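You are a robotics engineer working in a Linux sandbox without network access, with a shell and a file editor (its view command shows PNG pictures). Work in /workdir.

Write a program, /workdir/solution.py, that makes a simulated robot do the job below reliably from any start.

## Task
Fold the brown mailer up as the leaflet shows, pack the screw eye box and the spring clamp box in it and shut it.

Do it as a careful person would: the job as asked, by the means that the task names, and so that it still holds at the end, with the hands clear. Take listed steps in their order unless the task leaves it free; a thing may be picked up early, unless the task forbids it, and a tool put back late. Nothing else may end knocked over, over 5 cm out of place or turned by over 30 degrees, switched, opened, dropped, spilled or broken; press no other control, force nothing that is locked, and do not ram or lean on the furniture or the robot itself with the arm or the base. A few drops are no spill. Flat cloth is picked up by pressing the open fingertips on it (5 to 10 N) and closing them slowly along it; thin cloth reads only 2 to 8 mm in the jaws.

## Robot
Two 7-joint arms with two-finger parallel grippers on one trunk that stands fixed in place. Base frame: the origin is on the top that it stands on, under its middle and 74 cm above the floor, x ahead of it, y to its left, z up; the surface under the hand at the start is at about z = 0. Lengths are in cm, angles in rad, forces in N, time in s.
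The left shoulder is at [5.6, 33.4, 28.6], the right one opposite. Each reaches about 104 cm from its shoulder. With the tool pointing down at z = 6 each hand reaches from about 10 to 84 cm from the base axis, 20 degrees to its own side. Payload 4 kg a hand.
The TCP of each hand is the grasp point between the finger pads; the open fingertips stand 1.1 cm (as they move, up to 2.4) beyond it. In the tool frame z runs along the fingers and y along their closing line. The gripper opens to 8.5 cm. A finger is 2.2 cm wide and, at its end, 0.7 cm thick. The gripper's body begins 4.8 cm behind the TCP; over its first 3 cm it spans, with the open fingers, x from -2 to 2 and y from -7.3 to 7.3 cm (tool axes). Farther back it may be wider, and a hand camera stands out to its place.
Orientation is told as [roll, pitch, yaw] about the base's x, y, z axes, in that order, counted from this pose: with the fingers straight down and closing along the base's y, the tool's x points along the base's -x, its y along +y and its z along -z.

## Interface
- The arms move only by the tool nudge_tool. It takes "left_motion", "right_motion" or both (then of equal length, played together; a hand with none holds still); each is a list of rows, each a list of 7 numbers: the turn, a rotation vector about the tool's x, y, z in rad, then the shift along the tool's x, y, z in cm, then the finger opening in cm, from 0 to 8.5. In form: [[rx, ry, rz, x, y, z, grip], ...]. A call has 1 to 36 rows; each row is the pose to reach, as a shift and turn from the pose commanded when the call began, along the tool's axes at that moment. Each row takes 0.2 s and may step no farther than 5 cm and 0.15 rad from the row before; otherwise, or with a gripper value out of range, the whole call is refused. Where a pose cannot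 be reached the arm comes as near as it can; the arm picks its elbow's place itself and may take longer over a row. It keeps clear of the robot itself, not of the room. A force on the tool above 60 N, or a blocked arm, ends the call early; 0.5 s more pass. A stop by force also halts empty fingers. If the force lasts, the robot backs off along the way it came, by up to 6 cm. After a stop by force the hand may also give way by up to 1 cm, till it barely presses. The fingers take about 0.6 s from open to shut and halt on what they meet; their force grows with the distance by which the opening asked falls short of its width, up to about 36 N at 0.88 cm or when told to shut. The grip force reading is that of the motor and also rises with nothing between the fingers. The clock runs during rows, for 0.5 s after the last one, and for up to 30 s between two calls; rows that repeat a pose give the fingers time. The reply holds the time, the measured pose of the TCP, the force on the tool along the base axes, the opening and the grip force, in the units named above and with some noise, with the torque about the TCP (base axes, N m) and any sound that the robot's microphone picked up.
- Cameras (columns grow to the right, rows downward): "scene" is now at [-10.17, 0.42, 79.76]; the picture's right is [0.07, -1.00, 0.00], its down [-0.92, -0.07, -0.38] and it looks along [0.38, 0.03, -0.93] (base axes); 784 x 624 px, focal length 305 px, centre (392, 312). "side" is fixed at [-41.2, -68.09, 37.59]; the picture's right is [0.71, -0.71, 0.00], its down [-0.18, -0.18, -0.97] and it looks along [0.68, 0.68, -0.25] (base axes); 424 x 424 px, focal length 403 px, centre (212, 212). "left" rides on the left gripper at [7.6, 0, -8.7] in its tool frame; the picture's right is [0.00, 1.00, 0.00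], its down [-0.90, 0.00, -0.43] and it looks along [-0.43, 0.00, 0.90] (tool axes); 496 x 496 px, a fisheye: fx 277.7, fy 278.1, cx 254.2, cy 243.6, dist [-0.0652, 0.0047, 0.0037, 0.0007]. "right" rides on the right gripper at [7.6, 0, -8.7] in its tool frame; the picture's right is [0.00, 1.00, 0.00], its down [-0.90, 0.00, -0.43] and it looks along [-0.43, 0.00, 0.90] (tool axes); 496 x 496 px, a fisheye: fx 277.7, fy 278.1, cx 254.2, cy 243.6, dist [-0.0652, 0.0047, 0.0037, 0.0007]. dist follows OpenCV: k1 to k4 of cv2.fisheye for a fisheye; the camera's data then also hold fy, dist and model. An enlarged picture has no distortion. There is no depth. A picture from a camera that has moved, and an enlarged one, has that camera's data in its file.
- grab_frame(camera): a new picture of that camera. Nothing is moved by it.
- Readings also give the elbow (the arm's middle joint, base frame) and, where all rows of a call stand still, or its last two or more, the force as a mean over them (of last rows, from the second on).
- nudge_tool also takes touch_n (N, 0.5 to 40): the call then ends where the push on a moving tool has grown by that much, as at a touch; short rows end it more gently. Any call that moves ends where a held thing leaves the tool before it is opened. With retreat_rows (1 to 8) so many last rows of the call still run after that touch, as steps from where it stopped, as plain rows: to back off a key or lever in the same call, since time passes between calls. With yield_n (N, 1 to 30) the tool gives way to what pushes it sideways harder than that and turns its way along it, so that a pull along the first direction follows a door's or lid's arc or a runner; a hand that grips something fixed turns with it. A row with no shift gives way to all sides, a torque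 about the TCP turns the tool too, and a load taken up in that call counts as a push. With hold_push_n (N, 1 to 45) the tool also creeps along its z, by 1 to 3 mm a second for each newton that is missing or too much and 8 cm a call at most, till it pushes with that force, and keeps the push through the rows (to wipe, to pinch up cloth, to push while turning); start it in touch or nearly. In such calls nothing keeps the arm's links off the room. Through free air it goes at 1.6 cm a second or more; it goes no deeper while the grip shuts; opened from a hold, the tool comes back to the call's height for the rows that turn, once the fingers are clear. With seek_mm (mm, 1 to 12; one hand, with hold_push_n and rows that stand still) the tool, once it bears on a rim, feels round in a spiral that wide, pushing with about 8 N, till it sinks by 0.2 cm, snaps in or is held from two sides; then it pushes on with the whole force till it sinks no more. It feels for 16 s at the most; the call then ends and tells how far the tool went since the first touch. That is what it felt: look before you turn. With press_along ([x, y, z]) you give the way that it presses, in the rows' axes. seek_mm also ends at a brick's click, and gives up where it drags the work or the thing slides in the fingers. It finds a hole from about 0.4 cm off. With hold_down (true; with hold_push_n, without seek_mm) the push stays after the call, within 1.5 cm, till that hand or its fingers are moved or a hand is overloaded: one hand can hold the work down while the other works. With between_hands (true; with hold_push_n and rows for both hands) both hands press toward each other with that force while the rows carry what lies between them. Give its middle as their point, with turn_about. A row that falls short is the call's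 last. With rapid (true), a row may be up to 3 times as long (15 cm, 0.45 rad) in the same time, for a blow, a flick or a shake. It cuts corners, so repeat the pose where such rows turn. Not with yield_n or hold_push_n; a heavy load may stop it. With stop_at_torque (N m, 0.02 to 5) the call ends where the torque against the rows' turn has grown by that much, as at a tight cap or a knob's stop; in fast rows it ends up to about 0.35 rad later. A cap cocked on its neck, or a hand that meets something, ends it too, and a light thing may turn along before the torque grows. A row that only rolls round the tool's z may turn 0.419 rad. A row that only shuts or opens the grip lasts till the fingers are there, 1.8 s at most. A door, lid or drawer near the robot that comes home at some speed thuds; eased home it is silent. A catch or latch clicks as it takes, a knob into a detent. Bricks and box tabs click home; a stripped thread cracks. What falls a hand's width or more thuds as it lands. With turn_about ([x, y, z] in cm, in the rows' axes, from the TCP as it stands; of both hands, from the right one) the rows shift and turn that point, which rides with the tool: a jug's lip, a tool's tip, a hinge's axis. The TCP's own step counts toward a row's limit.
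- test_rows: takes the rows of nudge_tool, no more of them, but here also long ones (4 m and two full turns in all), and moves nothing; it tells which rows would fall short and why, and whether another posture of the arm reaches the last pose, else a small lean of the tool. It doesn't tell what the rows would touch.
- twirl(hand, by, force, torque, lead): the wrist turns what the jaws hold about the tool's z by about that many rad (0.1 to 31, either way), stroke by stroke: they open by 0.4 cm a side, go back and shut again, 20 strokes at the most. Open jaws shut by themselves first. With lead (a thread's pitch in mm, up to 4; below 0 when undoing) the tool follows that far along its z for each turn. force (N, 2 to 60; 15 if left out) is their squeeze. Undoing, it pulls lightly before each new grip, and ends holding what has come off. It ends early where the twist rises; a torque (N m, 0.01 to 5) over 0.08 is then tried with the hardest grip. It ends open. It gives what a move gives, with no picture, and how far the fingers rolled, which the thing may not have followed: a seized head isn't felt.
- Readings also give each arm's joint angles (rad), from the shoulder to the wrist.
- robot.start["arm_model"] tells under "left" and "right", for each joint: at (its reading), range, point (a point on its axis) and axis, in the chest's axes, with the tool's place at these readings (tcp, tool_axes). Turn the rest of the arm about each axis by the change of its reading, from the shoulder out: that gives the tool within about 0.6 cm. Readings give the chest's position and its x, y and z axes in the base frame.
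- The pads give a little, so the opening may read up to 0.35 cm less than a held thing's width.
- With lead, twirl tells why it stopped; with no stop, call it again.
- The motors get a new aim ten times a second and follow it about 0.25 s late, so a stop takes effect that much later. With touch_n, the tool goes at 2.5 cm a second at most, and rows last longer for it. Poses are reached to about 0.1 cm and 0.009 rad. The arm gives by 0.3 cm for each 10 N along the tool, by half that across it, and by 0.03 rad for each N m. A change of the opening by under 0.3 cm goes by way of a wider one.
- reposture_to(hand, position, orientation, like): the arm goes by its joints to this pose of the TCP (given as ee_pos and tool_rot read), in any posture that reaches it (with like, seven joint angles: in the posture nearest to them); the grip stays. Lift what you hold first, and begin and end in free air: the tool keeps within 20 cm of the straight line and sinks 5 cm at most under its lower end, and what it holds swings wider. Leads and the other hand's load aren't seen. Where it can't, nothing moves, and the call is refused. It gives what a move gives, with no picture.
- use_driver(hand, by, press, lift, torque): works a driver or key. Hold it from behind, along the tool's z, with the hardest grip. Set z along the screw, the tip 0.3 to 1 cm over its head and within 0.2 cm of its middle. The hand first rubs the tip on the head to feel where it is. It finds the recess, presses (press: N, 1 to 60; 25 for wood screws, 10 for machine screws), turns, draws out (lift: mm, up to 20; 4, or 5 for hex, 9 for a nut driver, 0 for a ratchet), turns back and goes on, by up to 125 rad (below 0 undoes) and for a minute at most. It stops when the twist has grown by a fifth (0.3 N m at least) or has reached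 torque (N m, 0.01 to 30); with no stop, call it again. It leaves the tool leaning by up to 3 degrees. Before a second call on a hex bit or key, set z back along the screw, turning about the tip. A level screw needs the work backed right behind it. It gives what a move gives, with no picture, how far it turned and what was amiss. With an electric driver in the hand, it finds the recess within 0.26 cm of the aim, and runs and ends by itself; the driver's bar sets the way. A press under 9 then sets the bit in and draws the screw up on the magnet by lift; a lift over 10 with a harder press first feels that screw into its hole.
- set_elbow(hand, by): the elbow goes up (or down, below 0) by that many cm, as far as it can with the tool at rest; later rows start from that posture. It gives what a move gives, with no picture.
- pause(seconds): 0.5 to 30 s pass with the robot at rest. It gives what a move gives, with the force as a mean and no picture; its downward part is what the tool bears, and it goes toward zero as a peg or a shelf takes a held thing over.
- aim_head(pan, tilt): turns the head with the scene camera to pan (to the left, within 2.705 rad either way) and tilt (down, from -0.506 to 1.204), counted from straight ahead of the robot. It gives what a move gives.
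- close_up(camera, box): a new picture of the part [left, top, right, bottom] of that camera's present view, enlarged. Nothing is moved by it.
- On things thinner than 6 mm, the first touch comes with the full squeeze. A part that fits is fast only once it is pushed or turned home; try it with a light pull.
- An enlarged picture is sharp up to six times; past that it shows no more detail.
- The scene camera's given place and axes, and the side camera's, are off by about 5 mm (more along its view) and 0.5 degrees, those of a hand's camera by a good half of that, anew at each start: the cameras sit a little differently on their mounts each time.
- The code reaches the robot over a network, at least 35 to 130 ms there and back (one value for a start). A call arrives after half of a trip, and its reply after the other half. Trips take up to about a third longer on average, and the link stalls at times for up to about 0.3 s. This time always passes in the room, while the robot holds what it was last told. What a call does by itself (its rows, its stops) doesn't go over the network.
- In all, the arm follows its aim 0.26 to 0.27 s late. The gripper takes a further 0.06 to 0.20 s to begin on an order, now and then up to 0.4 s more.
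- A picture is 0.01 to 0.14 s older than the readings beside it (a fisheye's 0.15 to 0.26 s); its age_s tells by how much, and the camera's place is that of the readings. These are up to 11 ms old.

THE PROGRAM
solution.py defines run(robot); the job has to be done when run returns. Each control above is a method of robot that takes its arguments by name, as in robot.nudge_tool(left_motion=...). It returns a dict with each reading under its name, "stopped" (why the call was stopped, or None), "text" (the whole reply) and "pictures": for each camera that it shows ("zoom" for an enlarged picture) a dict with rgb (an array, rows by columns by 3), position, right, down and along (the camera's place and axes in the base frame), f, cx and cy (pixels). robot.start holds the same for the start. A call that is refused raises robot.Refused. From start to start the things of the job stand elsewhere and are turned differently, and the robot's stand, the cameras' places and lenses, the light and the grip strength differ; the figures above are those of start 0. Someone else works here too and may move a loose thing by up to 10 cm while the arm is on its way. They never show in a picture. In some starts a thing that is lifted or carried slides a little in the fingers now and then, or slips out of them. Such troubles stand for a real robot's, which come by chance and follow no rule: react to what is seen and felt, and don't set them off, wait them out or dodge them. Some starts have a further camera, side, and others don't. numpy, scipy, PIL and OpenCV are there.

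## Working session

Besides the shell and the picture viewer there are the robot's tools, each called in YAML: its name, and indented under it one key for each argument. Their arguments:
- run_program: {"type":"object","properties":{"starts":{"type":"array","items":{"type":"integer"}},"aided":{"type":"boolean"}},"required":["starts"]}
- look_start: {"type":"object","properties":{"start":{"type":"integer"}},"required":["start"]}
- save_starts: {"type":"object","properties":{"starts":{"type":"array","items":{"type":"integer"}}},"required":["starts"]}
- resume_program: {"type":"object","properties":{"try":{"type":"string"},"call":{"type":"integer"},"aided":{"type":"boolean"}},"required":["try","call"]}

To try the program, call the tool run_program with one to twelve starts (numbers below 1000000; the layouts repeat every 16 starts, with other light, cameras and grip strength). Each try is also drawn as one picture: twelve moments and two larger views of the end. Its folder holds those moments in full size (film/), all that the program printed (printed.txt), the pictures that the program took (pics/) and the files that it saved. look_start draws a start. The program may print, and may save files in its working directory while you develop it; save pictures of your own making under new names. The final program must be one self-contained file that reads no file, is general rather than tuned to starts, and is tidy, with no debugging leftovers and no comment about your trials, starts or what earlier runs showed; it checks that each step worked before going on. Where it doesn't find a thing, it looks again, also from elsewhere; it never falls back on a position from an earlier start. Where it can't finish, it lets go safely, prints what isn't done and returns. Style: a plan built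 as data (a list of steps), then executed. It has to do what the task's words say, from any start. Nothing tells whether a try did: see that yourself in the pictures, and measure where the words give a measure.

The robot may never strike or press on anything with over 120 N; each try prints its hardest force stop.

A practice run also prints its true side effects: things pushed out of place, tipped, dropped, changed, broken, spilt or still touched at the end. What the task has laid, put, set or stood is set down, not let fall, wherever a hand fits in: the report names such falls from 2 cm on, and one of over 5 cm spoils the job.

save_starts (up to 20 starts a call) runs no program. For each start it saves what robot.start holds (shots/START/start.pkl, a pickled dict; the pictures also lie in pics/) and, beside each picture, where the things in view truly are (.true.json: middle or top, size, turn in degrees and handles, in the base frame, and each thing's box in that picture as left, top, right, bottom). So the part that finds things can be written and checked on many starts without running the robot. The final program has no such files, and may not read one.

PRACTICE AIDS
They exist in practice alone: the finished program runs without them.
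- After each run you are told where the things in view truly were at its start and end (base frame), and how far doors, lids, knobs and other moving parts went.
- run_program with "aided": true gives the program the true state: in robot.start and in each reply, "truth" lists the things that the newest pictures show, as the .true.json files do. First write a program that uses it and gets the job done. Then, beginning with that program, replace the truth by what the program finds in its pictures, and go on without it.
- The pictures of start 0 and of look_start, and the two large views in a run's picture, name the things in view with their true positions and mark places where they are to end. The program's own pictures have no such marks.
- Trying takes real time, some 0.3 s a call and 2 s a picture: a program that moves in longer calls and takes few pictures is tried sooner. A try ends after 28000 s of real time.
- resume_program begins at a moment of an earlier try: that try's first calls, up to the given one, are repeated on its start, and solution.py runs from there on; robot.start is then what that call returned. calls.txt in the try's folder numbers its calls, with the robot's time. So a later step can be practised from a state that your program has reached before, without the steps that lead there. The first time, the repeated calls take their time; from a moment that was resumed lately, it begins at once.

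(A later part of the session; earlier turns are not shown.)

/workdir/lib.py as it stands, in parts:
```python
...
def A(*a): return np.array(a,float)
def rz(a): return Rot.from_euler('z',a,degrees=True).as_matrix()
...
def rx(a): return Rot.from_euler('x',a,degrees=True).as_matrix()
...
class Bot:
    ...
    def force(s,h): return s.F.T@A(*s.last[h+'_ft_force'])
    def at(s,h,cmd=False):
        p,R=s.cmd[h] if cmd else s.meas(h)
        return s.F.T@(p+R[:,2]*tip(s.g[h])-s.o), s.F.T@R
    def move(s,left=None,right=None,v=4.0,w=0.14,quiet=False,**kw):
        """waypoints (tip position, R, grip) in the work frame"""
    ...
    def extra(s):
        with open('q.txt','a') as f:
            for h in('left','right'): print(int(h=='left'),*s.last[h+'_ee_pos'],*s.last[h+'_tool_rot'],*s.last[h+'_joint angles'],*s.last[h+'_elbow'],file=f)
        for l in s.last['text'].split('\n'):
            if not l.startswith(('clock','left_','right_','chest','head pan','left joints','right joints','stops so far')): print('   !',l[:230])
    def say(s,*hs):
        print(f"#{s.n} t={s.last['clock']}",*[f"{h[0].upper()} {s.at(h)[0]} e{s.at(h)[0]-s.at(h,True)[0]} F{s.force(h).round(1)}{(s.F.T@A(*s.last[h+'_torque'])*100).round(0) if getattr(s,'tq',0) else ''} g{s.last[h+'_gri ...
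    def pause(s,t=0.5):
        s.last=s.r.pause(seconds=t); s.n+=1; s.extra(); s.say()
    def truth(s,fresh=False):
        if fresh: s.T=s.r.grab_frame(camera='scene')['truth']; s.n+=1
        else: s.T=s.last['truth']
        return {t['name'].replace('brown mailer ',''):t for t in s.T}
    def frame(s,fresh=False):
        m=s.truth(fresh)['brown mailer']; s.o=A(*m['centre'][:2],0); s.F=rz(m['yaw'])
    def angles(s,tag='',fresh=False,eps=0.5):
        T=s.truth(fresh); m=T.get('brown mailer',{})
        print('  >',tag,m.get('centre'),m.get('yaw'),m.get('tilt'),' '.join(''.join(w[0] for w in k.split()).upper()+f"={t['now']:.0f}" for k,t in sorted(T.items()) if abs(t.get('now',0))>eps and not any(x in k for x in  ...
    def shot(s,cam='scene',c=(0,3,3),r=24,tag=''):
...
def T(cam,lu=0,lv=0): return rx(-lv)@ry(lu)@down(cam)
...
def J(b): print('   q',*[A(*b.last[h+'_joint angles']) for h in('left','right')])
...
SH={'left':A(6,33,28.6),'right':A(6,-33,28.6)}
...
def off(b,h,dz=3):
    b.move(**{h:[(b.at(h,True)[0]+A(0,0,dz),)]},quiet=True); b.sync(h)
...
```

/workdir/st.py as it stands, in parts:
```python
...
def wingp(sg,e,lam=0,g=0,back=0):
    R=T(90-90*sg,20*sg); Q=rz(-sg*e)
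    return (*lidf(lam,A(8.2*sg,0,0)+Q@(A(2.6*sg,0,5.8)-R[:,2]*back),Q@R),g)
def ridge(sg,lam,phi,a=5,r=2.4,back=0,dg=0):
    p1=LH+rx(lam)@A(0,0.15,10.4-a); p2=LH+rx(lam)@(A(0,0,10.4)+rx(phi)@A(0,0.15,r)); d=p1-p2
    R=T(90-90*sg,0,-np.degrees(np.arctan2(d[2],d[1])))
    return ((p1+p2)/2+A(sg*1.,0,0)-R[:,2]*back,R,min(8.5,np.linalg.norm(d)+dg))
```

resume_program:
  try: "047_start2"
  call: 195
  aided: true

```text
start 2: the program ran to its end; ended at 360 s after 17 calls; force stops 0; side effects: none; picture: runs/049_start2/film.png
truly, at the start (base frame, cm): brown mailer middle [24.8, -12.2, 0.2], turned 114.0 degrees; screw eye box middle [19.1, -37.0, 1.0], turned 74.0 degrees; brown mailer inside top [24.4, -12.4, 0.3], turned 114.0 degrees; spring clamp box middle [21.8, 23.3, 0.9], turned 58.0 degrees; brown mailer front wall middle [32.2, -8.9, 0.2], turned to 0.0 degrees (shut 90.0, open 0.0); brown mailer left inner wall middle [32.2, -28.8, 0.2], turned to 0.0 degrees (shut 90.0, open 0.0); brown mailer left front ear middle [36.7, -19.3, 0.2], turned to -0.0 degrees (shut 90.0, open 0.0); brown mailer right front ear middle [27.4, 1.4, 0.2], turned to -0.0 degrees (shut 90.0, open 0.0); brown mailer left wall top middle [31.0, -26.1, 0.2], turned to 0.0 degrees (shut 90.0, open 0.0); brown mailer left outer wall middle [29.7, -23.2, 0.2], turned to -0.0 degrees (shut 90.0, open 0.0)
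truly, at the end (base frame, cm): brown mailer middle [29.6, -12.6, 0.2], turned 90.0 degrees; screw eye box middle [19.1, -37.0, 1.0], turned 74.0 degrees; brown mailer inside top [29.2, -12.6, 0.3], turned 90.0 degrees; spring clamp box middle [25.9, 39.8, 0.9], turned 105.0 degrees; brown mailer tuck flap middle [35.9, -12.6, 9.5], turned to 48.4 degrees (shut 90.0, open 0.0); brown mailer lid middle [29.0, -12.6, 8.0], turned to 61.8 degrees (shut 90.0, open 0.0); brown mailer front wall middle [35.0, -12.6, 2.9], turned to 89.4 degrees (shut 90.0, open 0.0); brown mailer left lid wing middle [30.0, -20.9, 6.3], turned to 88.0 degrees (shut 90.0, open 0.0); brown mailer left wall top middle [29.6, -21.6, 5.7], turned to 81.4 degrees (shut 90.0, open 0.0); brown mailer right lid wing middle [30.0, -4.3, 6.3], turned to 88.0 degrees (shut 90.0, open 0.0); brown mailer left front ear middle [32.6, -21.6, 2.8], turned to 89.5 degrees (shut 90.0, open 0.0); brown mailer right wall top middle [29.6, -3.6, 5.7], turned to 82.4 degrees (shut 90.0, open 0.0); brown mailer left outer wall middle [29.6, -21.9, 2.9], turned to 89.5 degrees (shut 90.0, open 0.0); brown mailer left inner wall middle [29.6, -21.2, 3.1], turned to 97.7 degrees (shut 90.0, open 0.0); brown mailer right front ear middle [32.6, -3.6, 2.8], turned to 89.5 degrees (shut 90.0, open 0.0); brown mailer right inner wall middle [29.6, -3.9, 3.0], turned to 96.8 degrees (shut 90.0, open 0.0)
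truly, parts that move: brown mailer front wall turns from 90 (shut) to 0 (open) degrees: 0 at the start, 0 to 89.4 on the way, 89.4 at the end; brown mailer left inner wall turns from 90 (shut) to 0 (open) degrees: 0 at the start, 0 to 97.7 on the way, 97.7 at the end; brown mailer left front ear turns from 90 (shut) to 0 (open) degrees: -0 at the start, -0 to 89.5 on the way, 89.5 at the end; brown mailer right front ear turns from 90 (shut) to 0 (open) degrees: -0 at the start, -0 to 89.5 on the way, 89.5 at the end; brown mailer left wall top turns from 90 (shut) to 0 (open) degrees: 0 at the start, 0 to 81.5 on the way, 81.4 at the end; brown mailer left outer wall turns from 90 (shut) to 0 (open) degrees: -0 at the start, -0 to 89.6 on the way, 89.5 at the end; brown mailer right lid wing turns from 90 (shut) to 0 (open) degrees: 88.2 at the start, 87 to 88.7 on the way, 88 at the end; brown mailer left lid wing turns from 90 (shut) to 0 (open) degrees: 90.2 at the start, 86.9 to 90.2 on the way, 88 at the end
#2 t=343.2 L [ 0.96 -1.43 11.53] e[-0.04 -0.11  0.44] F[1.7 1.9 5.2][-18.  -4.   4.] g6.79
  >  [31.0, -13.0, 0.2] 89.0 0 BW=91 FW=89 LLW=90 L=41 RLW=87 TF=55
#3 t=345.0 R [-15.11  -4.03  11.18] e[0.09 0.24 0.32] F[ 0.1  0.7 -0.1][-1. -1.  1.] g2.47
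  >  [30.9, -12.9, 0.2] 89.0 0 BW=91 FW=89 LLW=87 L=41 RLW=87 TF=60
#5 t=346.7 L [ 1.05 -1.62  9.75] e[0.05 0.07 0.16] F[-0.4 -0.3  1. ][-11.   1.  -2.] g5.91
  >  [30.6, -12.8, 0.2] 90.0 0 BW=91 FW=89 LLW=88 L=51 RLW=88 TF=80
#6 t=348.4 L [ 1.06 -1.79  8.37] e[ 0.06 -0.01  0.12] F[-0.8 -2.6  3.3][3. 2. 3.] g5.07
  >  [30.2, -12.8, 0.2] 90.0 0 BW=91 FW=89 LLW=88 L=61 RLW=88 TF=92
#7 t=349.4 L [ 1.01 -2.2   6.75] e[0.01 0.19 0.17] F[1. 0. 4.][ 8. -2. -2.] g5.48
  >  [29.9, -12.8, 0.2] 90.0 0 BW=91 FW=89 LLW=88 L=73 RLW=88 TF=80
#10 t=351.1 L [ 0.94 -1.42  5.96] e[-0.06  0.08  0.16] F[0.5 0.4 4.8][22. -4. -1.] g8.03
  >  [28.4, -12.8, 0.2] 90.0 0 BW=91 FW=89 LLW=89 L=84 RLW=89 TF=59
#12 t=352.9 L [ 1.08 -3.34 10.  ] e[ 0.08  0.16 -0.  ] F[ 0.9 -0.6  0.6][-1.  3. -3.] g0.0
  >  [29.5, -12.7, 0.4] 89.0 3 FW=89 LLW=88 L=65 RLW=88 TF=61
#13 t=354.6 L [ 1.1  -3.61  6.18] e[ 0.1  -0.11  0.68] F[ 2.3  0.8 13.3][  1. -16.   1.] g0.0
  >  [29.7, -12.7, 0.2] 90.0 0 BW=91 FW=89 LLW=89 L=86 RLW=89 TF=36
#14 t=355.6 L [ 1.21 -3.38 12.03] e[0.21 0.12 0.03] F[1.  0.5 0.6][-2.  1.  0.] g0.0
  >  [29.6, -12.6, 0.2] 90.0 0 FW=89 LLW=88 L=62 RLW=88 TF=48
#15 t=359.2 L [ 1.18 -3.42 12.08] e[0.18 0.08 0.08] F[-0.   0.8 -1. ][ 4.  0. -2.] g0.0 R [-15.06  -4.01  11.2 ] e[0.14 0.27 0.35] F[ 0.3  0.8 -0.3][-0.  2.  3.] g2.47
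  >  [29.6, -12.6, 0.2] 90.0 0 FW=89 LLW=88 L=62 RLW=88 TF=48
```

```bash
cd /workdir; sed -i 's/def ridge(sg,lam,phi,a=5,r=2.4/def ridge(sg,lam,phi,a=5,r=2.7/; s/A(sg\*1.,0,0)-R/A(sg*0.,0,0)-R/' st.py; cat > e1.py <<'E'
def run(robot):
    b=Bot(robot); b.frame(True); b.o=A(31,-13,0); b.F=rz(90); b.skip=('ear','inner','outer','top'); b.tq=1; h='left'
    def L(W,**k): b.move(left=W,**k); b.angles()
    def S(): b.shot('side',r=12,c=(0,0,8))
    def out(sg): w=wingp(sg,90,44,2.5,4.2); return [wingp(sg,90,44,2.5)]*2+[w,(w[0]+A(7*sg,0,1),rx(-8)@w[1])]
    L(out(1)+[((15,-3,19),T(-90)),((6,-1,19),T(0),8),ridge(1,44,55,back=4,dg=.5),ridge(1,45,58)])
    RB=T(120,-25,8)
    b.move(right=out(-1)+[((-17,0,12),T(-90),0),((-15,8,9),T(170,-15,0)),((-8,8,3),RB),((-1.5,6.9,2),RB)]); b.angles(fresh=True); J(b)
    for W in(((49,72),(53,87)),((57,100),(62,110)),((68,108),(75,100))):
        L([ridge(1,*w) for w in W]); b.say('right')
    S()
    L([((0,-1.5,6.6),T(0),7.8),((0,-1.5,5.8),),((0,-1.5,5.8),)]); S()
    L([((0,-1.5,10),),((0,-3.5,10),T(0),0)]); L([((0,-3.5,6.5),),((0,-3.5,5.5),),((0,-3.5,5.5),)],v=1.5); L([((1,-3.5,12),)]); b.pause(3); b.angles(fresh=True); S()
E
./mk st.py e1.py; python3 - <<'E'
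from lib import *
for p,R in(((-15,8,9),T(170,-15,0)),((-8,8,3),T(120,-25,8)),((-1.5,6.9,2),T(120,-25,8))):
    w=A(31,-13,0)+rz(90)@(A(*p)-R[:,2]*33.4); print(w,np.linalg.norm(w-SH['right']))
E
```

```text
[ 23.   -36.64  41.26] 21.508302422367187
[ 18.79 -35.12  32.98] 13.679770111153307
[ 19.89 -28.62  31.98] 14.949072998440757
```

```bash
cd /workdir; cat > e1.py <<'E'
def run(robot):
    b=Bot(robot); b.frame(True); b.o=A(31,-13,0); b.F=rz(90); b.skip=('ear','inner','outer','top'); b.tq=1
    def L(W,**k): b.move(right=W,**k); b.angles()
    def S(): b.shot('side',r=12,c=(0,0,8))
    def out(sg): w=wingp(sg,90,44,2.5,4.2); return [wingp(sg,90,44,2.5)]*2+[w,(w[0]+A(7*sg,0,1),rx(-8)@w[1])]
    L(out(-1)+[((-15,-3,19),T(-90)),((-6,-1,19),T(180),8),ridge(-1,44,55,back=4,dg=.5),ridge(-1,45,58)])
    RB=T(60,25,8)
    b.move(left=out(1)+[((17,0,12),T(-90),0),((15,8,9),T(10,15,0)),((8,8,3),RB),((1.5,6.9,2),RB)]); b.angles(fresh=True); J(b)
    for W in(((49,72),(53,87)),((57,100),(62,110)),((68,108),(75,100))):
        L([ridge(-1,*w) for w in W]); b.say('left')
    S()
    L([((0,-1.5,6.6),T(180),7.8),((0,-1.5,5.8),),((0,-1.5,5.8),)]); S()
    L([((0,-1.5,10),),((0,-3.5,10),T(180),0)]); L([((0,-3.5,6.5),),((0,-3.5,5.5),),((0,-3.5,5.5),)],v=1.5); L([((1,-3.5,12),)]); b.pause(3); b.angles(fresh=True); S()
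E
./mk st.py e1.py
```

```text
(no output)
```

resume_program:
  try: "047_start2"
  call: 195
  aided: true

```text
start 2: the program ran to its end; ended at 369 s after 17 calls; force stops 0; side effects: none; picture: runs/050_start2/film.png
truly, at the start (base frame, cm): brown mailer middle [24.8, -12.2, 0.2], turned 114.0 degrees; screw eye box middle [19.1, -37.0, 1.0], turned 74.0 degrees; brown mailer inside top [24.4, -12.4, 0.3], turned 114.0 degrees; spring clamp box middle [21.8, 23.3, 0.9], turned 58.0 degrees; brown mailer front wall middle [32.2, -8.9, 0.2], turned to 0.0 degrees (shut 90.0, open 0.0); brown mailer left inner wall middle [32.2, -28.8, 0.2], turned to 0.0 degrees (shut 90.0, open 0.0); brown mailer left front ear middle [36.7, -19.3, 0.2], turned to -0.0 degrees (shut 90.0, open 0.0); brown mailer right front ear middle [27.4, 1.4, 0.2], turned to -0.0 degrees (shut 90.0, open 0.0); brown mailer left wall top middle [31.0, -26.1, 0.2], turned to 0.0 degrees (shut 90.0, open 0.0); brown mailer left outer wall middle [29.7, -23.2, 0.2], turned to -0.0 degrees (shut 90.0, open 0.0)
truly, at the end (base frame, cm): brown mailer middle [31.4, -14.0, 0.2], turned 89.0 degrees; screw eye box middle [19.1, -37.0, 1.0], turned 74.0 degrees; brown mailer inside top [31.0, -14.0, 0.3], turned 89.0 degrees; spring clamp box middle [25.9, 39.8, 0.9], turned 105.0 degrees; brown mailer back wall middle [26.0, -13.9, 2.9], turned to 91.4 degrees (shut 90.0, open 0.0); brown mailer lid middle [31.4, -14.0, 5.6], turned to 88.9 degrees (shut 90.0, open 0.0); brown mailer right lid wing middle [31.6, -5.8, 3.6], turned to 88.8 degrees (shut 90.0, open 0.0); brown mailer right inner wall middle [31.6, -5.4, 3.0], turned to 96.7 degrees (shut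 90.0, open 0.0); brown mailer right wall top middle [31.6, -5.0, 5.7], turned to 82.5 degrees (shut 90.0, open 0.0); brown mailer right outer wall middle [31.6, -4.7, 2.9], turned to 89.5 degrees (shut 90.0, open 0.0); brown mailer tuck flap middle [36.5, -14.2, 3.2], turned to 90.6 degrees (shut 90.0, open 0.0); brown mailer front wall middle [36.8, -14.2, 2.9], turned to 89.0 degrees (shut 90.0, open 0.0); brown mailer right front ear middle [34.7, -5.1, 2.8], turned to 89.5 degrees (shut 90.0, open 0.0); brown mailer left lid wing middle [31.2, -22.3, 3.6], turned to 88.8 degrees (shut 90.0, open 0.0); brown mailer left inner wall middle [31.2, -22.7, 3.1], turned to 97.8 degrees (shut 90.0, open 0.0); brown mailer left wall top middle [31.1, -23.1, 5.7], turned to 81.3 degrees (shut 90.0, open 0.0)
truly, parts that move: brown mailer front wall turns from 90 (shut) to 0 (open) degrees: 0 at the start, 0 to 89.4 on the way, 89 at the end; brown mailer left inner wall turns from 90 (shut) to 0 (open) degrees: 0 at the start, 0 to 97.8 on the way, 97.8 at the end; brown mailer left front ear turns from 90 (shut) to 0 (open) degrees: -0 at the start, -0 to 89.5 on the way, 89.5 at the end; brown mailer right front ear turns from 90 (shut) to 0 (open) degrees: -0 at the start, -0 to 89.5 on the way, 89.5 at the end; brown mailer left wall top turns from 90 (shut) to 0 (open) degrees: 0 at the start, 0 to 81.5 on the way, 81.3 at the end; brown mailer left outer wall turns from 90 (shut) to 0 (open) degrees: -0 at the start, -0 to 89.6 on the way, 89.6 at the end; brown mailer right lid wing turns from 90 (shut) to 0 (open) degrees: 88.2 at the start, 86.4 to 89 on the way, 88.8 at the end; brown mailer left lid wing turns from 90 (shut) to 0 (open) degrees: 90.2 at the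 start, 86.5 to 90.2 on the way, 88.8 at the end
#2 t=346.7 R [ 0.12 -1.64 11.36] e[ 0.12 -0.18  0.3 ] F[-0.   1.7  6.9][-23.  -0.   1.] g7.13
  >  [31.3, -12.9, 0.2] 90.0 0 BW=91 FW=89 LLW=87 L=42 RLW=89 TF=54
#3 t=354.4 L [1.51 6.93 1.98] e[ 0.01  0.03 -0.02] F[ 0.3 -0.1  2.3][ 2. -7.  0.] g0.0
  >  [31.7, -13.9, 0.2] 92.0 0 BW=91 FW=89 LLW=86 L=38 RLW=86 TF=71
   q [ 0.69  0.76 -0.62  2.23 -0.97 -0.39 -2.65] [ 1.84  0.38  1.08  2.49 -0.07  0.16 -2.34]
#5 t=356.0 R [ 0.03 -1.68  9.61] e[0.03 0.11 0.14] F[-1.2 -1.4  2.7][-17.   5.  -5.] g6.11
  >  [31.7, -13.9, 0.2] 91.0 0 BW=91 FW=89 LLW=88 L=45 RLW=88 TF=102
#5 t=356.0 L [1.51 6.92 1.88] e[ 0.01  0.02 -0.12] F[0.5 0.8 0.7][-4.  3. -3.] g0.0
   ! stopped in row 2 (right hand): the held thing left the tool; the commanded pose is now the measured one
#6 t=357.5 R [ 0.09 -1.82  8.49] e[0. 0. 0.] F[-1.1 -1.1  1.6][-2. -4. -4.] g5.12
  >  [31.5, -13.9, 0.2] 90.0 0 BW=91 FW=89 LLW=88 L=52 RLW=88 TF=116
#6 t=357.5 L [1.51 6.94 1.92] e[ 0.01  0.04 -0.08] F[0.2 0.9 0.7][-7. -1.  8.] g0.0
#7 t=358.5 R [ 0.13 -2.47  6.74] e[ 0.13 -0.06  0.31] F[ 1.4 -2.   7.4][23.  5. -2.] g5.69
  >  [31.5, -13.9, 0.2] 90.0 0 BW=91 FW=89 LLW=88 L=66 RLW=88 TF=109
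#7 t=358.5 L [1.52 6.97 1.92] e[ 0.02  0.07 -0.08] F[0.3 0.7 0.5][-3.  3.  4.] g0.0
#10 t=361.1 R [-0.02 -1.27  6.13] e[-0.02  0.23  0.33] F[-0.8  3.3 11. ][58.  7. -1.] g8.26
  >  [31.4, -14.0, 0.2] 89.0 0 BW=91 FW=89 LLW=88 L=69 RLW=88 TF=107
#12 t=362.9 R [-0.03 -3.57 10.03] e[-0.03 -0.07  0.03] F[-0.4  0.5  0.3][-1. -1.  1.] g0.01
  >  [31.4, -14.0, 0.2] 89.0 0 BW=91 FW=89 LLW=88 L=67 RLW=88 TF=104
#13 t=364.5 R [ 0.05 -3.44  5.74] e[0.05 0.06 0.24] F[ 1.1 -1.2  2.4][-1. -1.  2.] g0.01
  >  [31.4, -14.0, 0.2] 89.0 0 BW=91 FW=89 LLW=89 L=89 RLW=89 TF=91
#14 t=365.6 R [ 0.84 -3.44 12.13] e[-0.16  0.06  0.13] F[-0.6  0.6 -0.3][-4.  2. -2.] g0.01
  >  [31.4, -14.0, 0.2] 89.0 0 BW=91 FW=89 LLW=89 L=89 RLW=89 TF=91
#15 t=369.2 L [1.5  6.94 1.91] e[ 0.    0.04 -0.09] F[-0.   1.  -0.2][ 5.  2. -3.] g0.0 R [ 0.78 -3.51 12.2 ] e[-0.22 -0.01  0.2 ] F[-0.1  0.3 -0.1][-1. -3. -1.] g0.01
  >  [31.4, -14.0, 0.2] 89.0 0 BW=91 FW=89 LLW=89 L=89 RLW=89 TF=91
```

```bash
cd /workdir; cp e1.py close050.py
for n in 013 023 028 029 038; do echo "=== $n"; sed -n '/^def run/,$p' runs/${n}_start2/solution.py; done; echo; cat runs/028_start2/printed.txt | cut -c1-170 | head -50
```

```text
=== 013
def run(robot):
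    b=Bot(robot); b.frame(); g=3.5
    Rr=T(180)
    def fw(a,r,dz,u=2.8,al=6): return pad((u,-5.4-r*cosd(a)-0.15*sind(a),dz+r*sind(a)),T(0,0,-al),g,(0,1,0))
    b.move(left=fw(0,7,3),quiet=True)
    hold(b,'right',-2.5,3,Rr,2,38)
    for push in(1.4,1.8,1.0):
        b.frame()
        b.move(left=fw(0,6.2,0.7),quiet=True)
        b.move(left=[fw(0,5.9,-0.15),fw(0,5.5-push,-0.15)],v=0.4); b.angles()
        b.move(left=[fw(a,5.5-push,-0.15+push*sind(a)) for a in range(4,21,4)],v=1); b.angles()
        b.move(left=[fw(a,5.5-push,-0.15+push*sind(a)) for a in range(24,45,4)],v=1); b.angles()
        b.move(left=[fw(35,5,0),fw(25,6.5,0),fw(0,6.5,0.3)],v=1.5,quiet=True); b.angles('free')
        if b.truth()['front wall']['now']>3: break
    else: return
    b.move(right=((-2.5,3,1.5),),left=fw(0,6.5,0.3,6,15),quiet=True)
    hold(b,'right',-6,1.5,Rr,2,35)
    b.move(left=[fw(15,5.0,-1.0,6,15)]+[fw(a,5.0,-1.0,6,15) for a in range(25,86,10)],v=1.5); b.angles()
    for top in(120,135):
        b.move(left=[fw(a,4.0,0.3,6,10) for a in np.linspace(95,top,4)],v=1.5); b.angles(top)
        b.move(left=[fw(a,4.0,0.3,6,20) for a in np.linspace(top-10,top-75,5)],v=1.5); b.angles('free')
    b.shot('side',(0,0,5),18)
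=== 023
def run(robot):
    b=Bot(robot); b.frame(); g=5
    off(b,'left',4); b.frame()
    go(b,'left',(-6,-6.8,7),T(180),5,z=14); J(b)
    b.move(left=[((-6,-6.5,2),),((-6,-5.4,1.2),None,2),((-6,-5.4,1.2),None,0)],v=2); b.angles(); b.frame()
    carry(b,'left',27,5,165,v=3); b.angles(); b.frame(); H=b.at('left',True)[0]
    b.move(left=[(H+A(0,0,6),)]); b.angles(fresh=True)
    def W(v,z,hd=20,al=10):
        n=A(-sind(hd),cosd(hd),0); return pad((-10.5,v,z),rz(hd)@T(180,0,al),g,-n)
    go(b,'right',*W(20.7,5),z=12); b.move(right=[W(20.5,0.3),W(19.7,0.3)],v=2); b.angles(); print(b.truth()['left lid wing'])
    b.shot(); b.shot('side')
=== 028
def run(robot):
    b=Bot(robot); b.frame(); H,RH=b.at('left',True); I=np.interp
    def roll(a): P=A(14,0,0); return (P+ry(a)@(H-P),ry(a)@RH,0)
    def W(t,a,dl,push=0):
        s=t+a; R=T(180,0,I(s,[35,70],[18,4]))
        E=A(-10.2,-5.4+10.8*cosd(t)+14.8*cosd(s)-push,0.15+10.8*sind(t)+14.8*sind(s))
        up=-R[:,2] if s<86 else A(0,cosd(s),sind(s))
        return pad(E-up*dl,R,I(s,[20,60],[8.5,5]),(0,-1,0))
    b.move(left=[roll(9)])
    go(b,'right',*W(7,0,1.8,-1.5),z=10); J(b)
    b.move(right=[W(7,0,1.8,0.2)],v=1.5); b.angles()
    b.move(left=[roll(5),roll(0)],right=[W(12,0,1.8,0.2),W(18,0,1.8,0.2)],v=2); b.angles()
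    b.move(right=[W(25,0,1.8,0.2),W(32,3,1.8,0.2),W(38,6,2,0.1)],v=2.5); b.angles()
    for a in(20,35,50):
        b.move(right=[W(43,a-7,2.2),W(43,a,2.2)],v=2); b.angles(fresh=a>40)
    b.move(right=[W(43,30,2.2,-1),W(30,20,2,-2),W(15,10,1,-2),W(0,8,1.5,-2)]); b.angles('rest')
    b.move(left=[((-6,-6,1.5),None,5),((-6,-6.3,8),)],quiet=True); b.frame()
    go(b,'left',(0,-1,8),T(-90,0,-25),5,z=12); press(b,'left',0,-0.5,T(-90,0,-25),5,0.75,25); b.frame(); b.angles()
    for S in((10,17,24,31),(40,50,60,70),(80,90,100),(110,120)):
        b.move(right=[W(0,a,I(a,[30,80],[1.8,3]),-1*(a==10)) for a in S],v=3); b.angles(fresh=S[0]>60)
    b.pause(3); b.shot('side')
    b.move(right=[W(0,a,3) for a in(105,90,75,60)]+[W(0,50,1),W(0,50,-4)]); b.angles('rest',True)
=== 029
def run(robot):
    b=Bot(robot); b.frame(); I=np.interp
    off(b,'left',8); b.move(right=[((-18,10,25),)],quiet=True); b.frame()
    go(b,'left',(4,-6.3,7),T(180),5,z=12)
    b.move(left=[((4,-6,1.5),),((4,-5.4,1.4),None,2),((4,-5.4,1.4),None,0)],v=3); b.frame()
    carry(b,'left',29,0,95,v=3); b.angles(); b.frame()
    b.move(left=[((4,-5.8,1.5),None,5),((4,-6.3,8),)],quiet=True)
    go(b,'left',(17.5,0,3),T(0),6,z=24); press(b,'left',17.5,0,T(0),6,0.3,25); b.frame(); b.angles(); J(b)
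    def W(s,dl):
        E=A(-10.2,5.4+14.8*cosd(s),0.15+14.8*sind(s)); R=T(180,0,I(s,[90,120],[4,15]))
        up=-R[:,2] if s<86 else A(0,cosd(s),sind(s))
        return pad(E-up*dl,R,6,(0,-1,0))
    go(b,'right',*W(52,-3),z=24); b.move(right=[W(52,2.5)])
    for S in((65,80,95,110),(120,128),(134,139)):
        b.move(right=[W(a,I(a,[70,110],[2.5,4])) for a in S],v=3); b.angles(fresh=True)
    b.pause(3); b.shot('side')
    b.move(right=[W(a,3.5) for a in(125,105,90,72)]+[W(70,-4)]); b.angles('rest',True)
=== 038
def run(robot):
    b=Bot(robot); b.frame(True); R=T(180)
    def W(t,th,r): return (wallpt(t,th,-3,r,-0.15)+A(0,t*I(th,[90,135],[1.25,0.65]),0),R,0)
    b.move(right=[((-10,9,23),R,0),((-3,12,23),),W(1,76,18)]+[W(1,a,17.5) for a in(90,105,120,128)]+[W(1,133,12),W(1,134,6)],v=3); b.angles()
    for a in(141,148,155,162):
        b.move(right=[W(1,a,6)]*2); b.angles()
        if b.force('right')[2]>34: break
    b.pause(3)
    b.move(right=[W(1,134,6),W(1,131,12)]+[W(1,a,17.5) for a in(126,112,100,88,76)]+[((-3,12,23),),((-3,-8,23),)],v=3); b.angles('rest',True)
    b.move(right=[((-3,-8.5,3.5),)]+[W(-1,a,I(a,[90,130],[3.5,4.6])) for a in(90,105,120,134)],v=3); b.angles()
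    for a in(144,154,164):
        b.move(right=[W(-1,a,4.6)]*2); b.angles()
        if b.force('right')[2]>34: break
    b.pause(3)
    b.move(right=[W(-1,a,4.4) for a in(130,110,90,70)]+[((-3,-9,10),)],v=3); b.angles('rest',True)

#1 t=92.0 L [-5.41 -5.3   4.11] e[ 0.08  0.04 -0.22] F[ 0.1 -1.   0.6] g0.28
#2 t=94.6 R [-10.37  16.85   2.97] e[-0.17 -0.06  0.09] F[-0.8 -0.2  0.3] g8.48
   q [ 0.68  0.49 -0.14  2.23  0.46  0.32 -0.97] [-0.02  0.62 -0.53  2.46 -0.62 -0.08 -0.03]
#3 t=95.7 R [-10.44  15.33   3.08] e[-0.24  0.12  0.2 ] F[ 0.   4.2 -0.1] g8.48
  >  [26.7, 5.3, 2.2] 165.0 9 BW=1 FW=89 ROW=3
#4 t=97.1 L [-5.9  -5.43  1.04] e[ 0.03 -0.09 -0.18] F[ 1.3 -1.9 -1.1] g0.31 R [-10.37  14.25   8.07] e[-0.17  0.1   0.4 ] F[-0.6  0.9 -0.4] g8.48
  >  [27.0, 5.3, 1.5] 164.0 14 BW=5 FW=104 LLW=1 L=4 ROW=1
#5 t=98.9 R [-10.43  10.1   16.38] e[-0.23  0.04  0.44] F[-0.8  0.7  0.4] g6.44
  >  [27.3, 6.0, 3.5] 165.0 37 BW=6 FW=127 LLW=2 L=5 ROW=1
#6 t=100.2 R [-10.43   6.47  19.21] e[-0.23 -0.    0.4 ] F[0.4 1.3 0.2] g5.01
  >  [27.4, 6.5, 4.0] 165.0 45 BW=12 FW=134 LLW=2 L=8
#7 t=101.2 R [-10.43   3.02  20.44] e[-0.23  0.09  0.47] F[-0.5  1.6  0.4] g5.01
  >  [27.4, 6.5, 4.0] 165.0 45 BW=25 FW=134 LLW=2 L=11
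   ! right hand out of reach, approached as far as the arm can: row 2 (row 2: the arm would meet the other arm; short by 1.3 cm and 0.0 rad)
#8 t=102.3 R [-10.41   2.22  20.6 ] e[0. 0. 0.] F[-0.2  2.1  0.8] g5.01
  >  [27.4, 6.5, 4.0] 165.0 45 BW=29 FW=134 LLW=2 L=11 RFE=-1
#10 t=104.8 R [-9.94 17.5   1.9 ] e[ 0.26 -0.05 -0.2 ] F[0.4 0.1 1. ] g8.51
  > rest [27.0, 5.0, 0.2] 165.0 1 BW=6 FW=89 LLW=1 L=-2 RFE=-1
#12 t=108.6 L [ 0.01 -0.95  7.86] e[ 0.01  0.05 -0.14] F[ 0.7 -0.1  0. ] g5.0
#14 t=110.9 L [-0.19 -0.54  0.65] e[-0.19 -0.04  0.57] F[-0.5 -1.8 23.7] g5.18
  >  [27.0, 5.0, 0.2] 165.0 0 BW=6 FW=77 LLW=1 L=-2 RBE=1 RFE=-1
#15 t=112.4 R [-10.38  14.24   7.08] e[-0.18  0.31 -0.12] F[-2.3  2.6  1.1] g7.55
  >  [27.0, 5.3, 0.2] 166.0 0 BW=23 FW=77 LLW=1 LOW=1 L=7 RBE=1 RFE=-1 ROW=1
#16 t=113.8 R [-10.25   7.97  11.27] e[-0.05  0.19 -0.21] F[-0.5  1.2  1.4] g5.06
  >  [27.0, 5.3, 0.2] 166.0 0 BW=61 FW=77 LLW=2 LOW=1 L=11 RBE=1 RFE=-1 ROW=1
#17 t=115.1 R [-10.3    0.7   11.73] e[-0.1  -0.16 -0.22] F[0.5 1.5 0.3] g5.06
  >  [27.0, 5.3, 0.2] 166.0 0 BW=95 FW=77 LLW=2 LOW=1 L=8 RBE=1 RFE=-1 RLW=1 ROW=1
#19 t=116.2 R [-10.42  -2.6   10.59] e[-0.22  0.4   0.04] F[0.4 5.5 5.7] g5.2
  >  [27.0, 5.3, 0.2] 166.0 0 BW=113 FW=77 LLW=21 LOW=1 L=2 RBE=1 RFE=-1 RLW=1 ROW=1
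#21 t=120.0 L [-0.14 -0.7   0.63] e[-0.14 -0.2   0.55] F[ 0.2 -5.6 21.1] g5.26 R [-10.45  -2.67  10.48] e[-0.25  0.32 -0.07] F[-0.6  5.2  3.8] g5.17
#24 t=122.3 R [-10.29  12.77  15.88] e[-0.09 -0.11 -0.13] F[-0.3  0.  -0.7] g5.94
  > rest [27.0, 5.3, 0.2] 166.0 0 BW=59 FW=77 LLW=10 LOW=1 L=1 RBE=1 RFE=-1 ROW=1
```

View /workdir/v/tops.png

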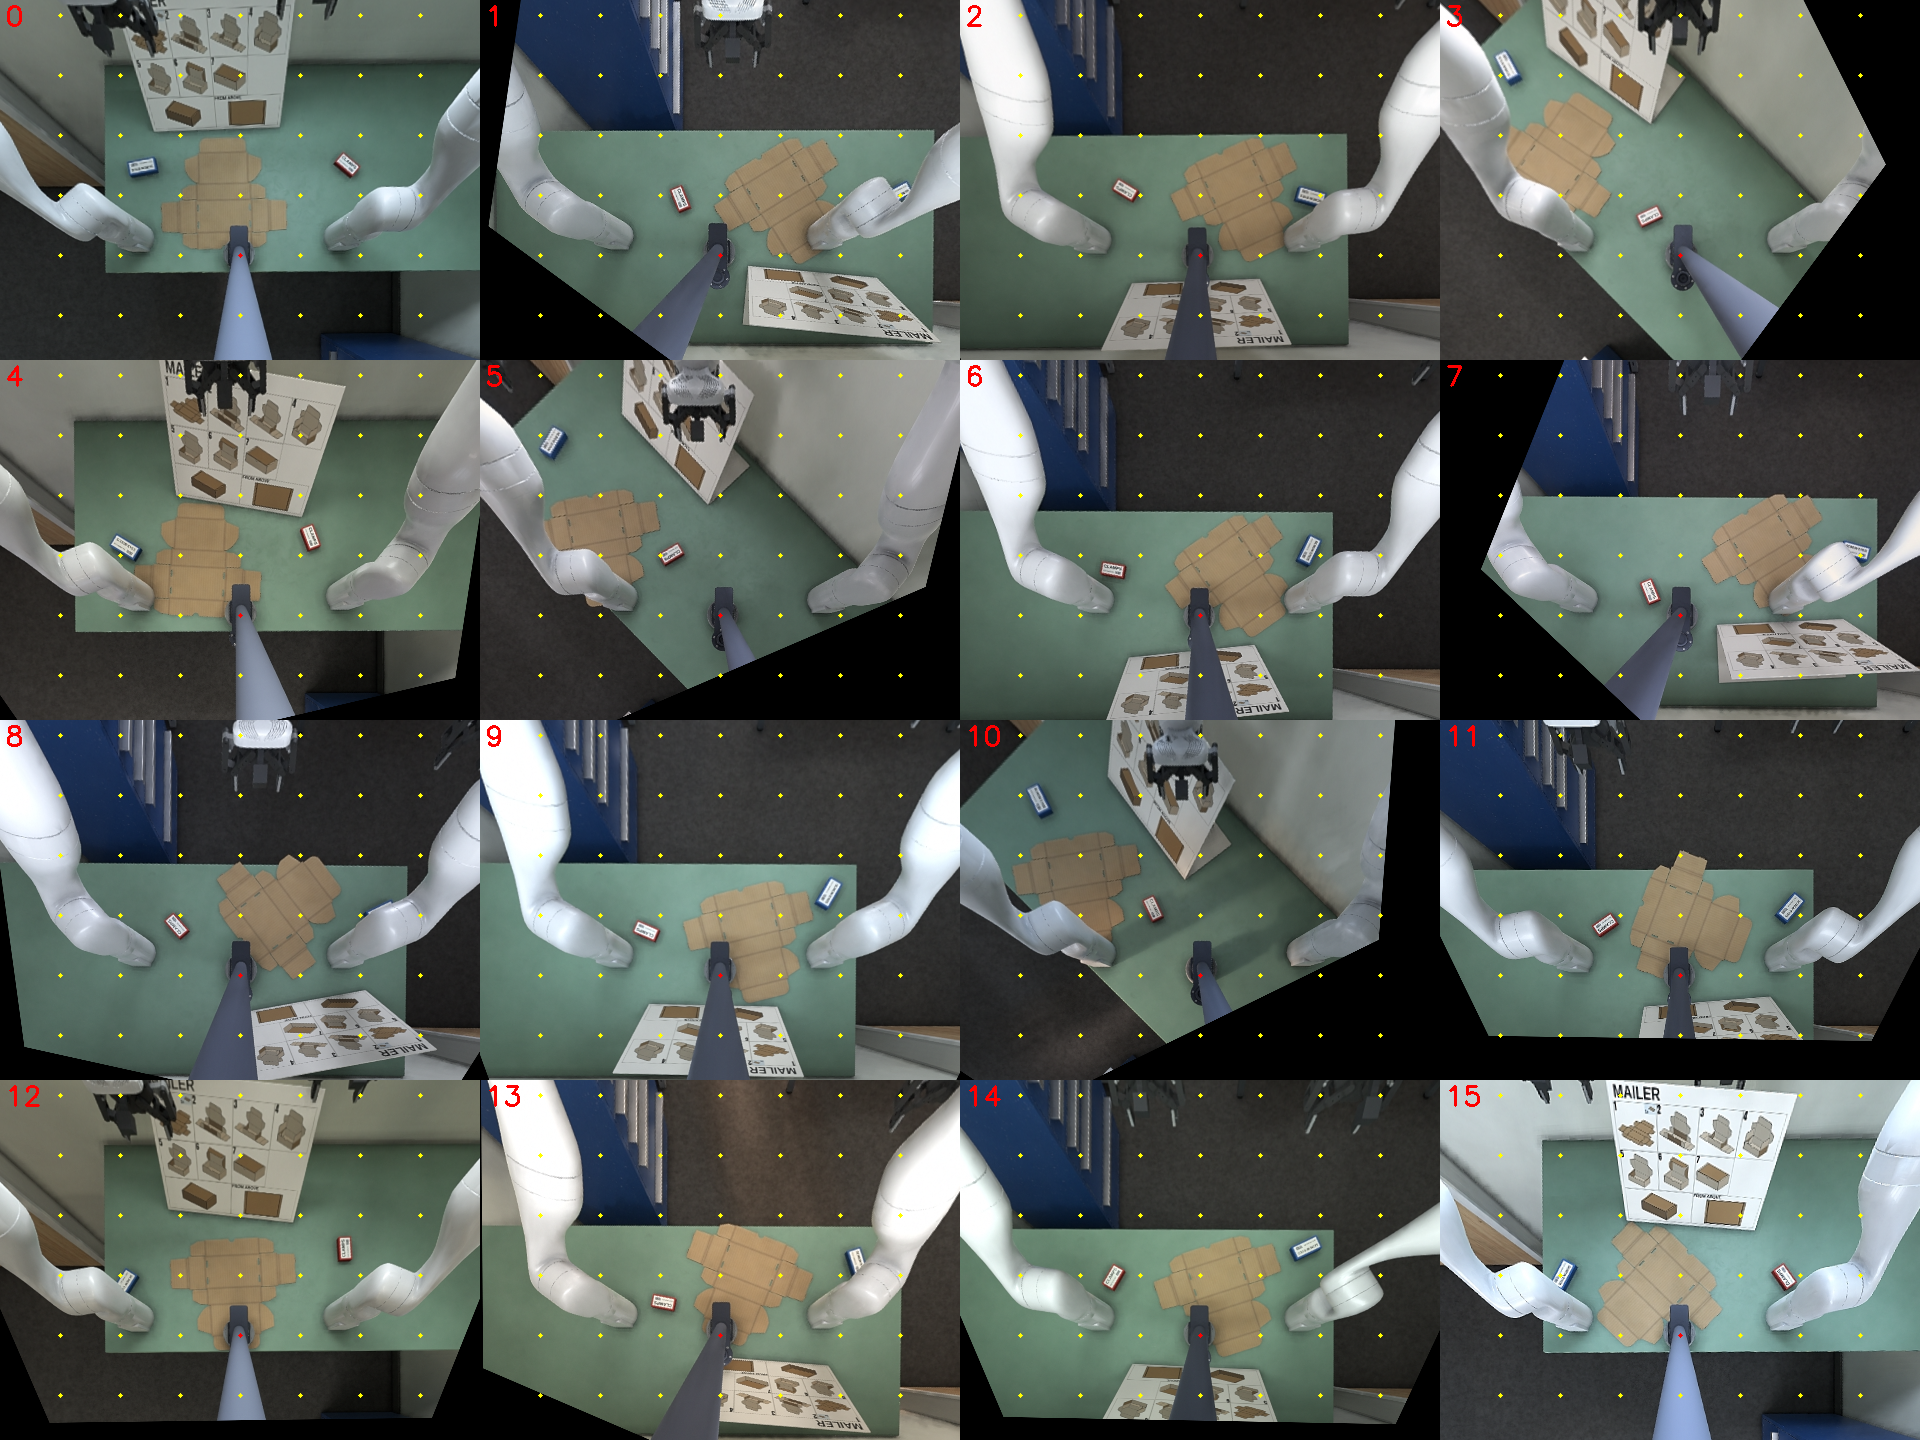

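```bash
cd /workdir
cat > e1.py <<'E'
def run(robot):
    b=Bot(robot); b.frame(); b.skip=('ear','inner','outer','top','wall','lid','flap')
    P=b.o+b.F@A(0,13,0); b.o=A(0,0,0); b.F=np.eye(3); h='left' if P[1]<0 else 'right'
    if abs(P[1])>20: h='right'
    o='left' if h=='right' else 'right'; s=1 if h=='left' else -1
    b.move(**{o:[((35,-40*s,32),)]},quiet=True)
    def st():
        m=b.truth(True)['brown mailer']; return A(*m['centre'][:2],m['yaw'])
    for name,R,g,N,v,d in(('x slow',T(90*s),6,8,0.6,5),('x fast',T(90*s),6,8,2.5,-5),('x 14N',T(90*s),6,13,2.5,5),('x 3N',T(90*s),6,3,2.5,-5),('y',T(0),6,8,2.5,5),('closed lean',T(0,20),0,8,2.5,-5),('closed pull',T(90*s,0,20*s),0,8,2.5,5)):
        b.move(**{h:[(P+A(0,0,4),R,g),(P+A(0,0,1.6),)]},quiet=True)
        b.move(**{h:[(P+A(0,0,-.3),)]},v=0.15,touch_n=1.5,quiet=True); p=b.at(h,True)[0]; f=b.force(h)[2]
        p=p-A(0,0,(N-f)/33); b.move(**{h:[(p,)]},quiet=True); f=b.force(h)[2]; a=st()
        b.move(**{h:[(p+A(0,d*s,0),)]},v=v,quiet=True); print(name,f,b.force(h),d*s,st()-a)
        P=P+A(0,d*s,0); off(b,h)
E
sed -i "s/'stops so far'))/'stops so far','touch')) and 'as at a touch' not in l/" lib.py; ./mk e1.py
```

```text
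(no output)
```

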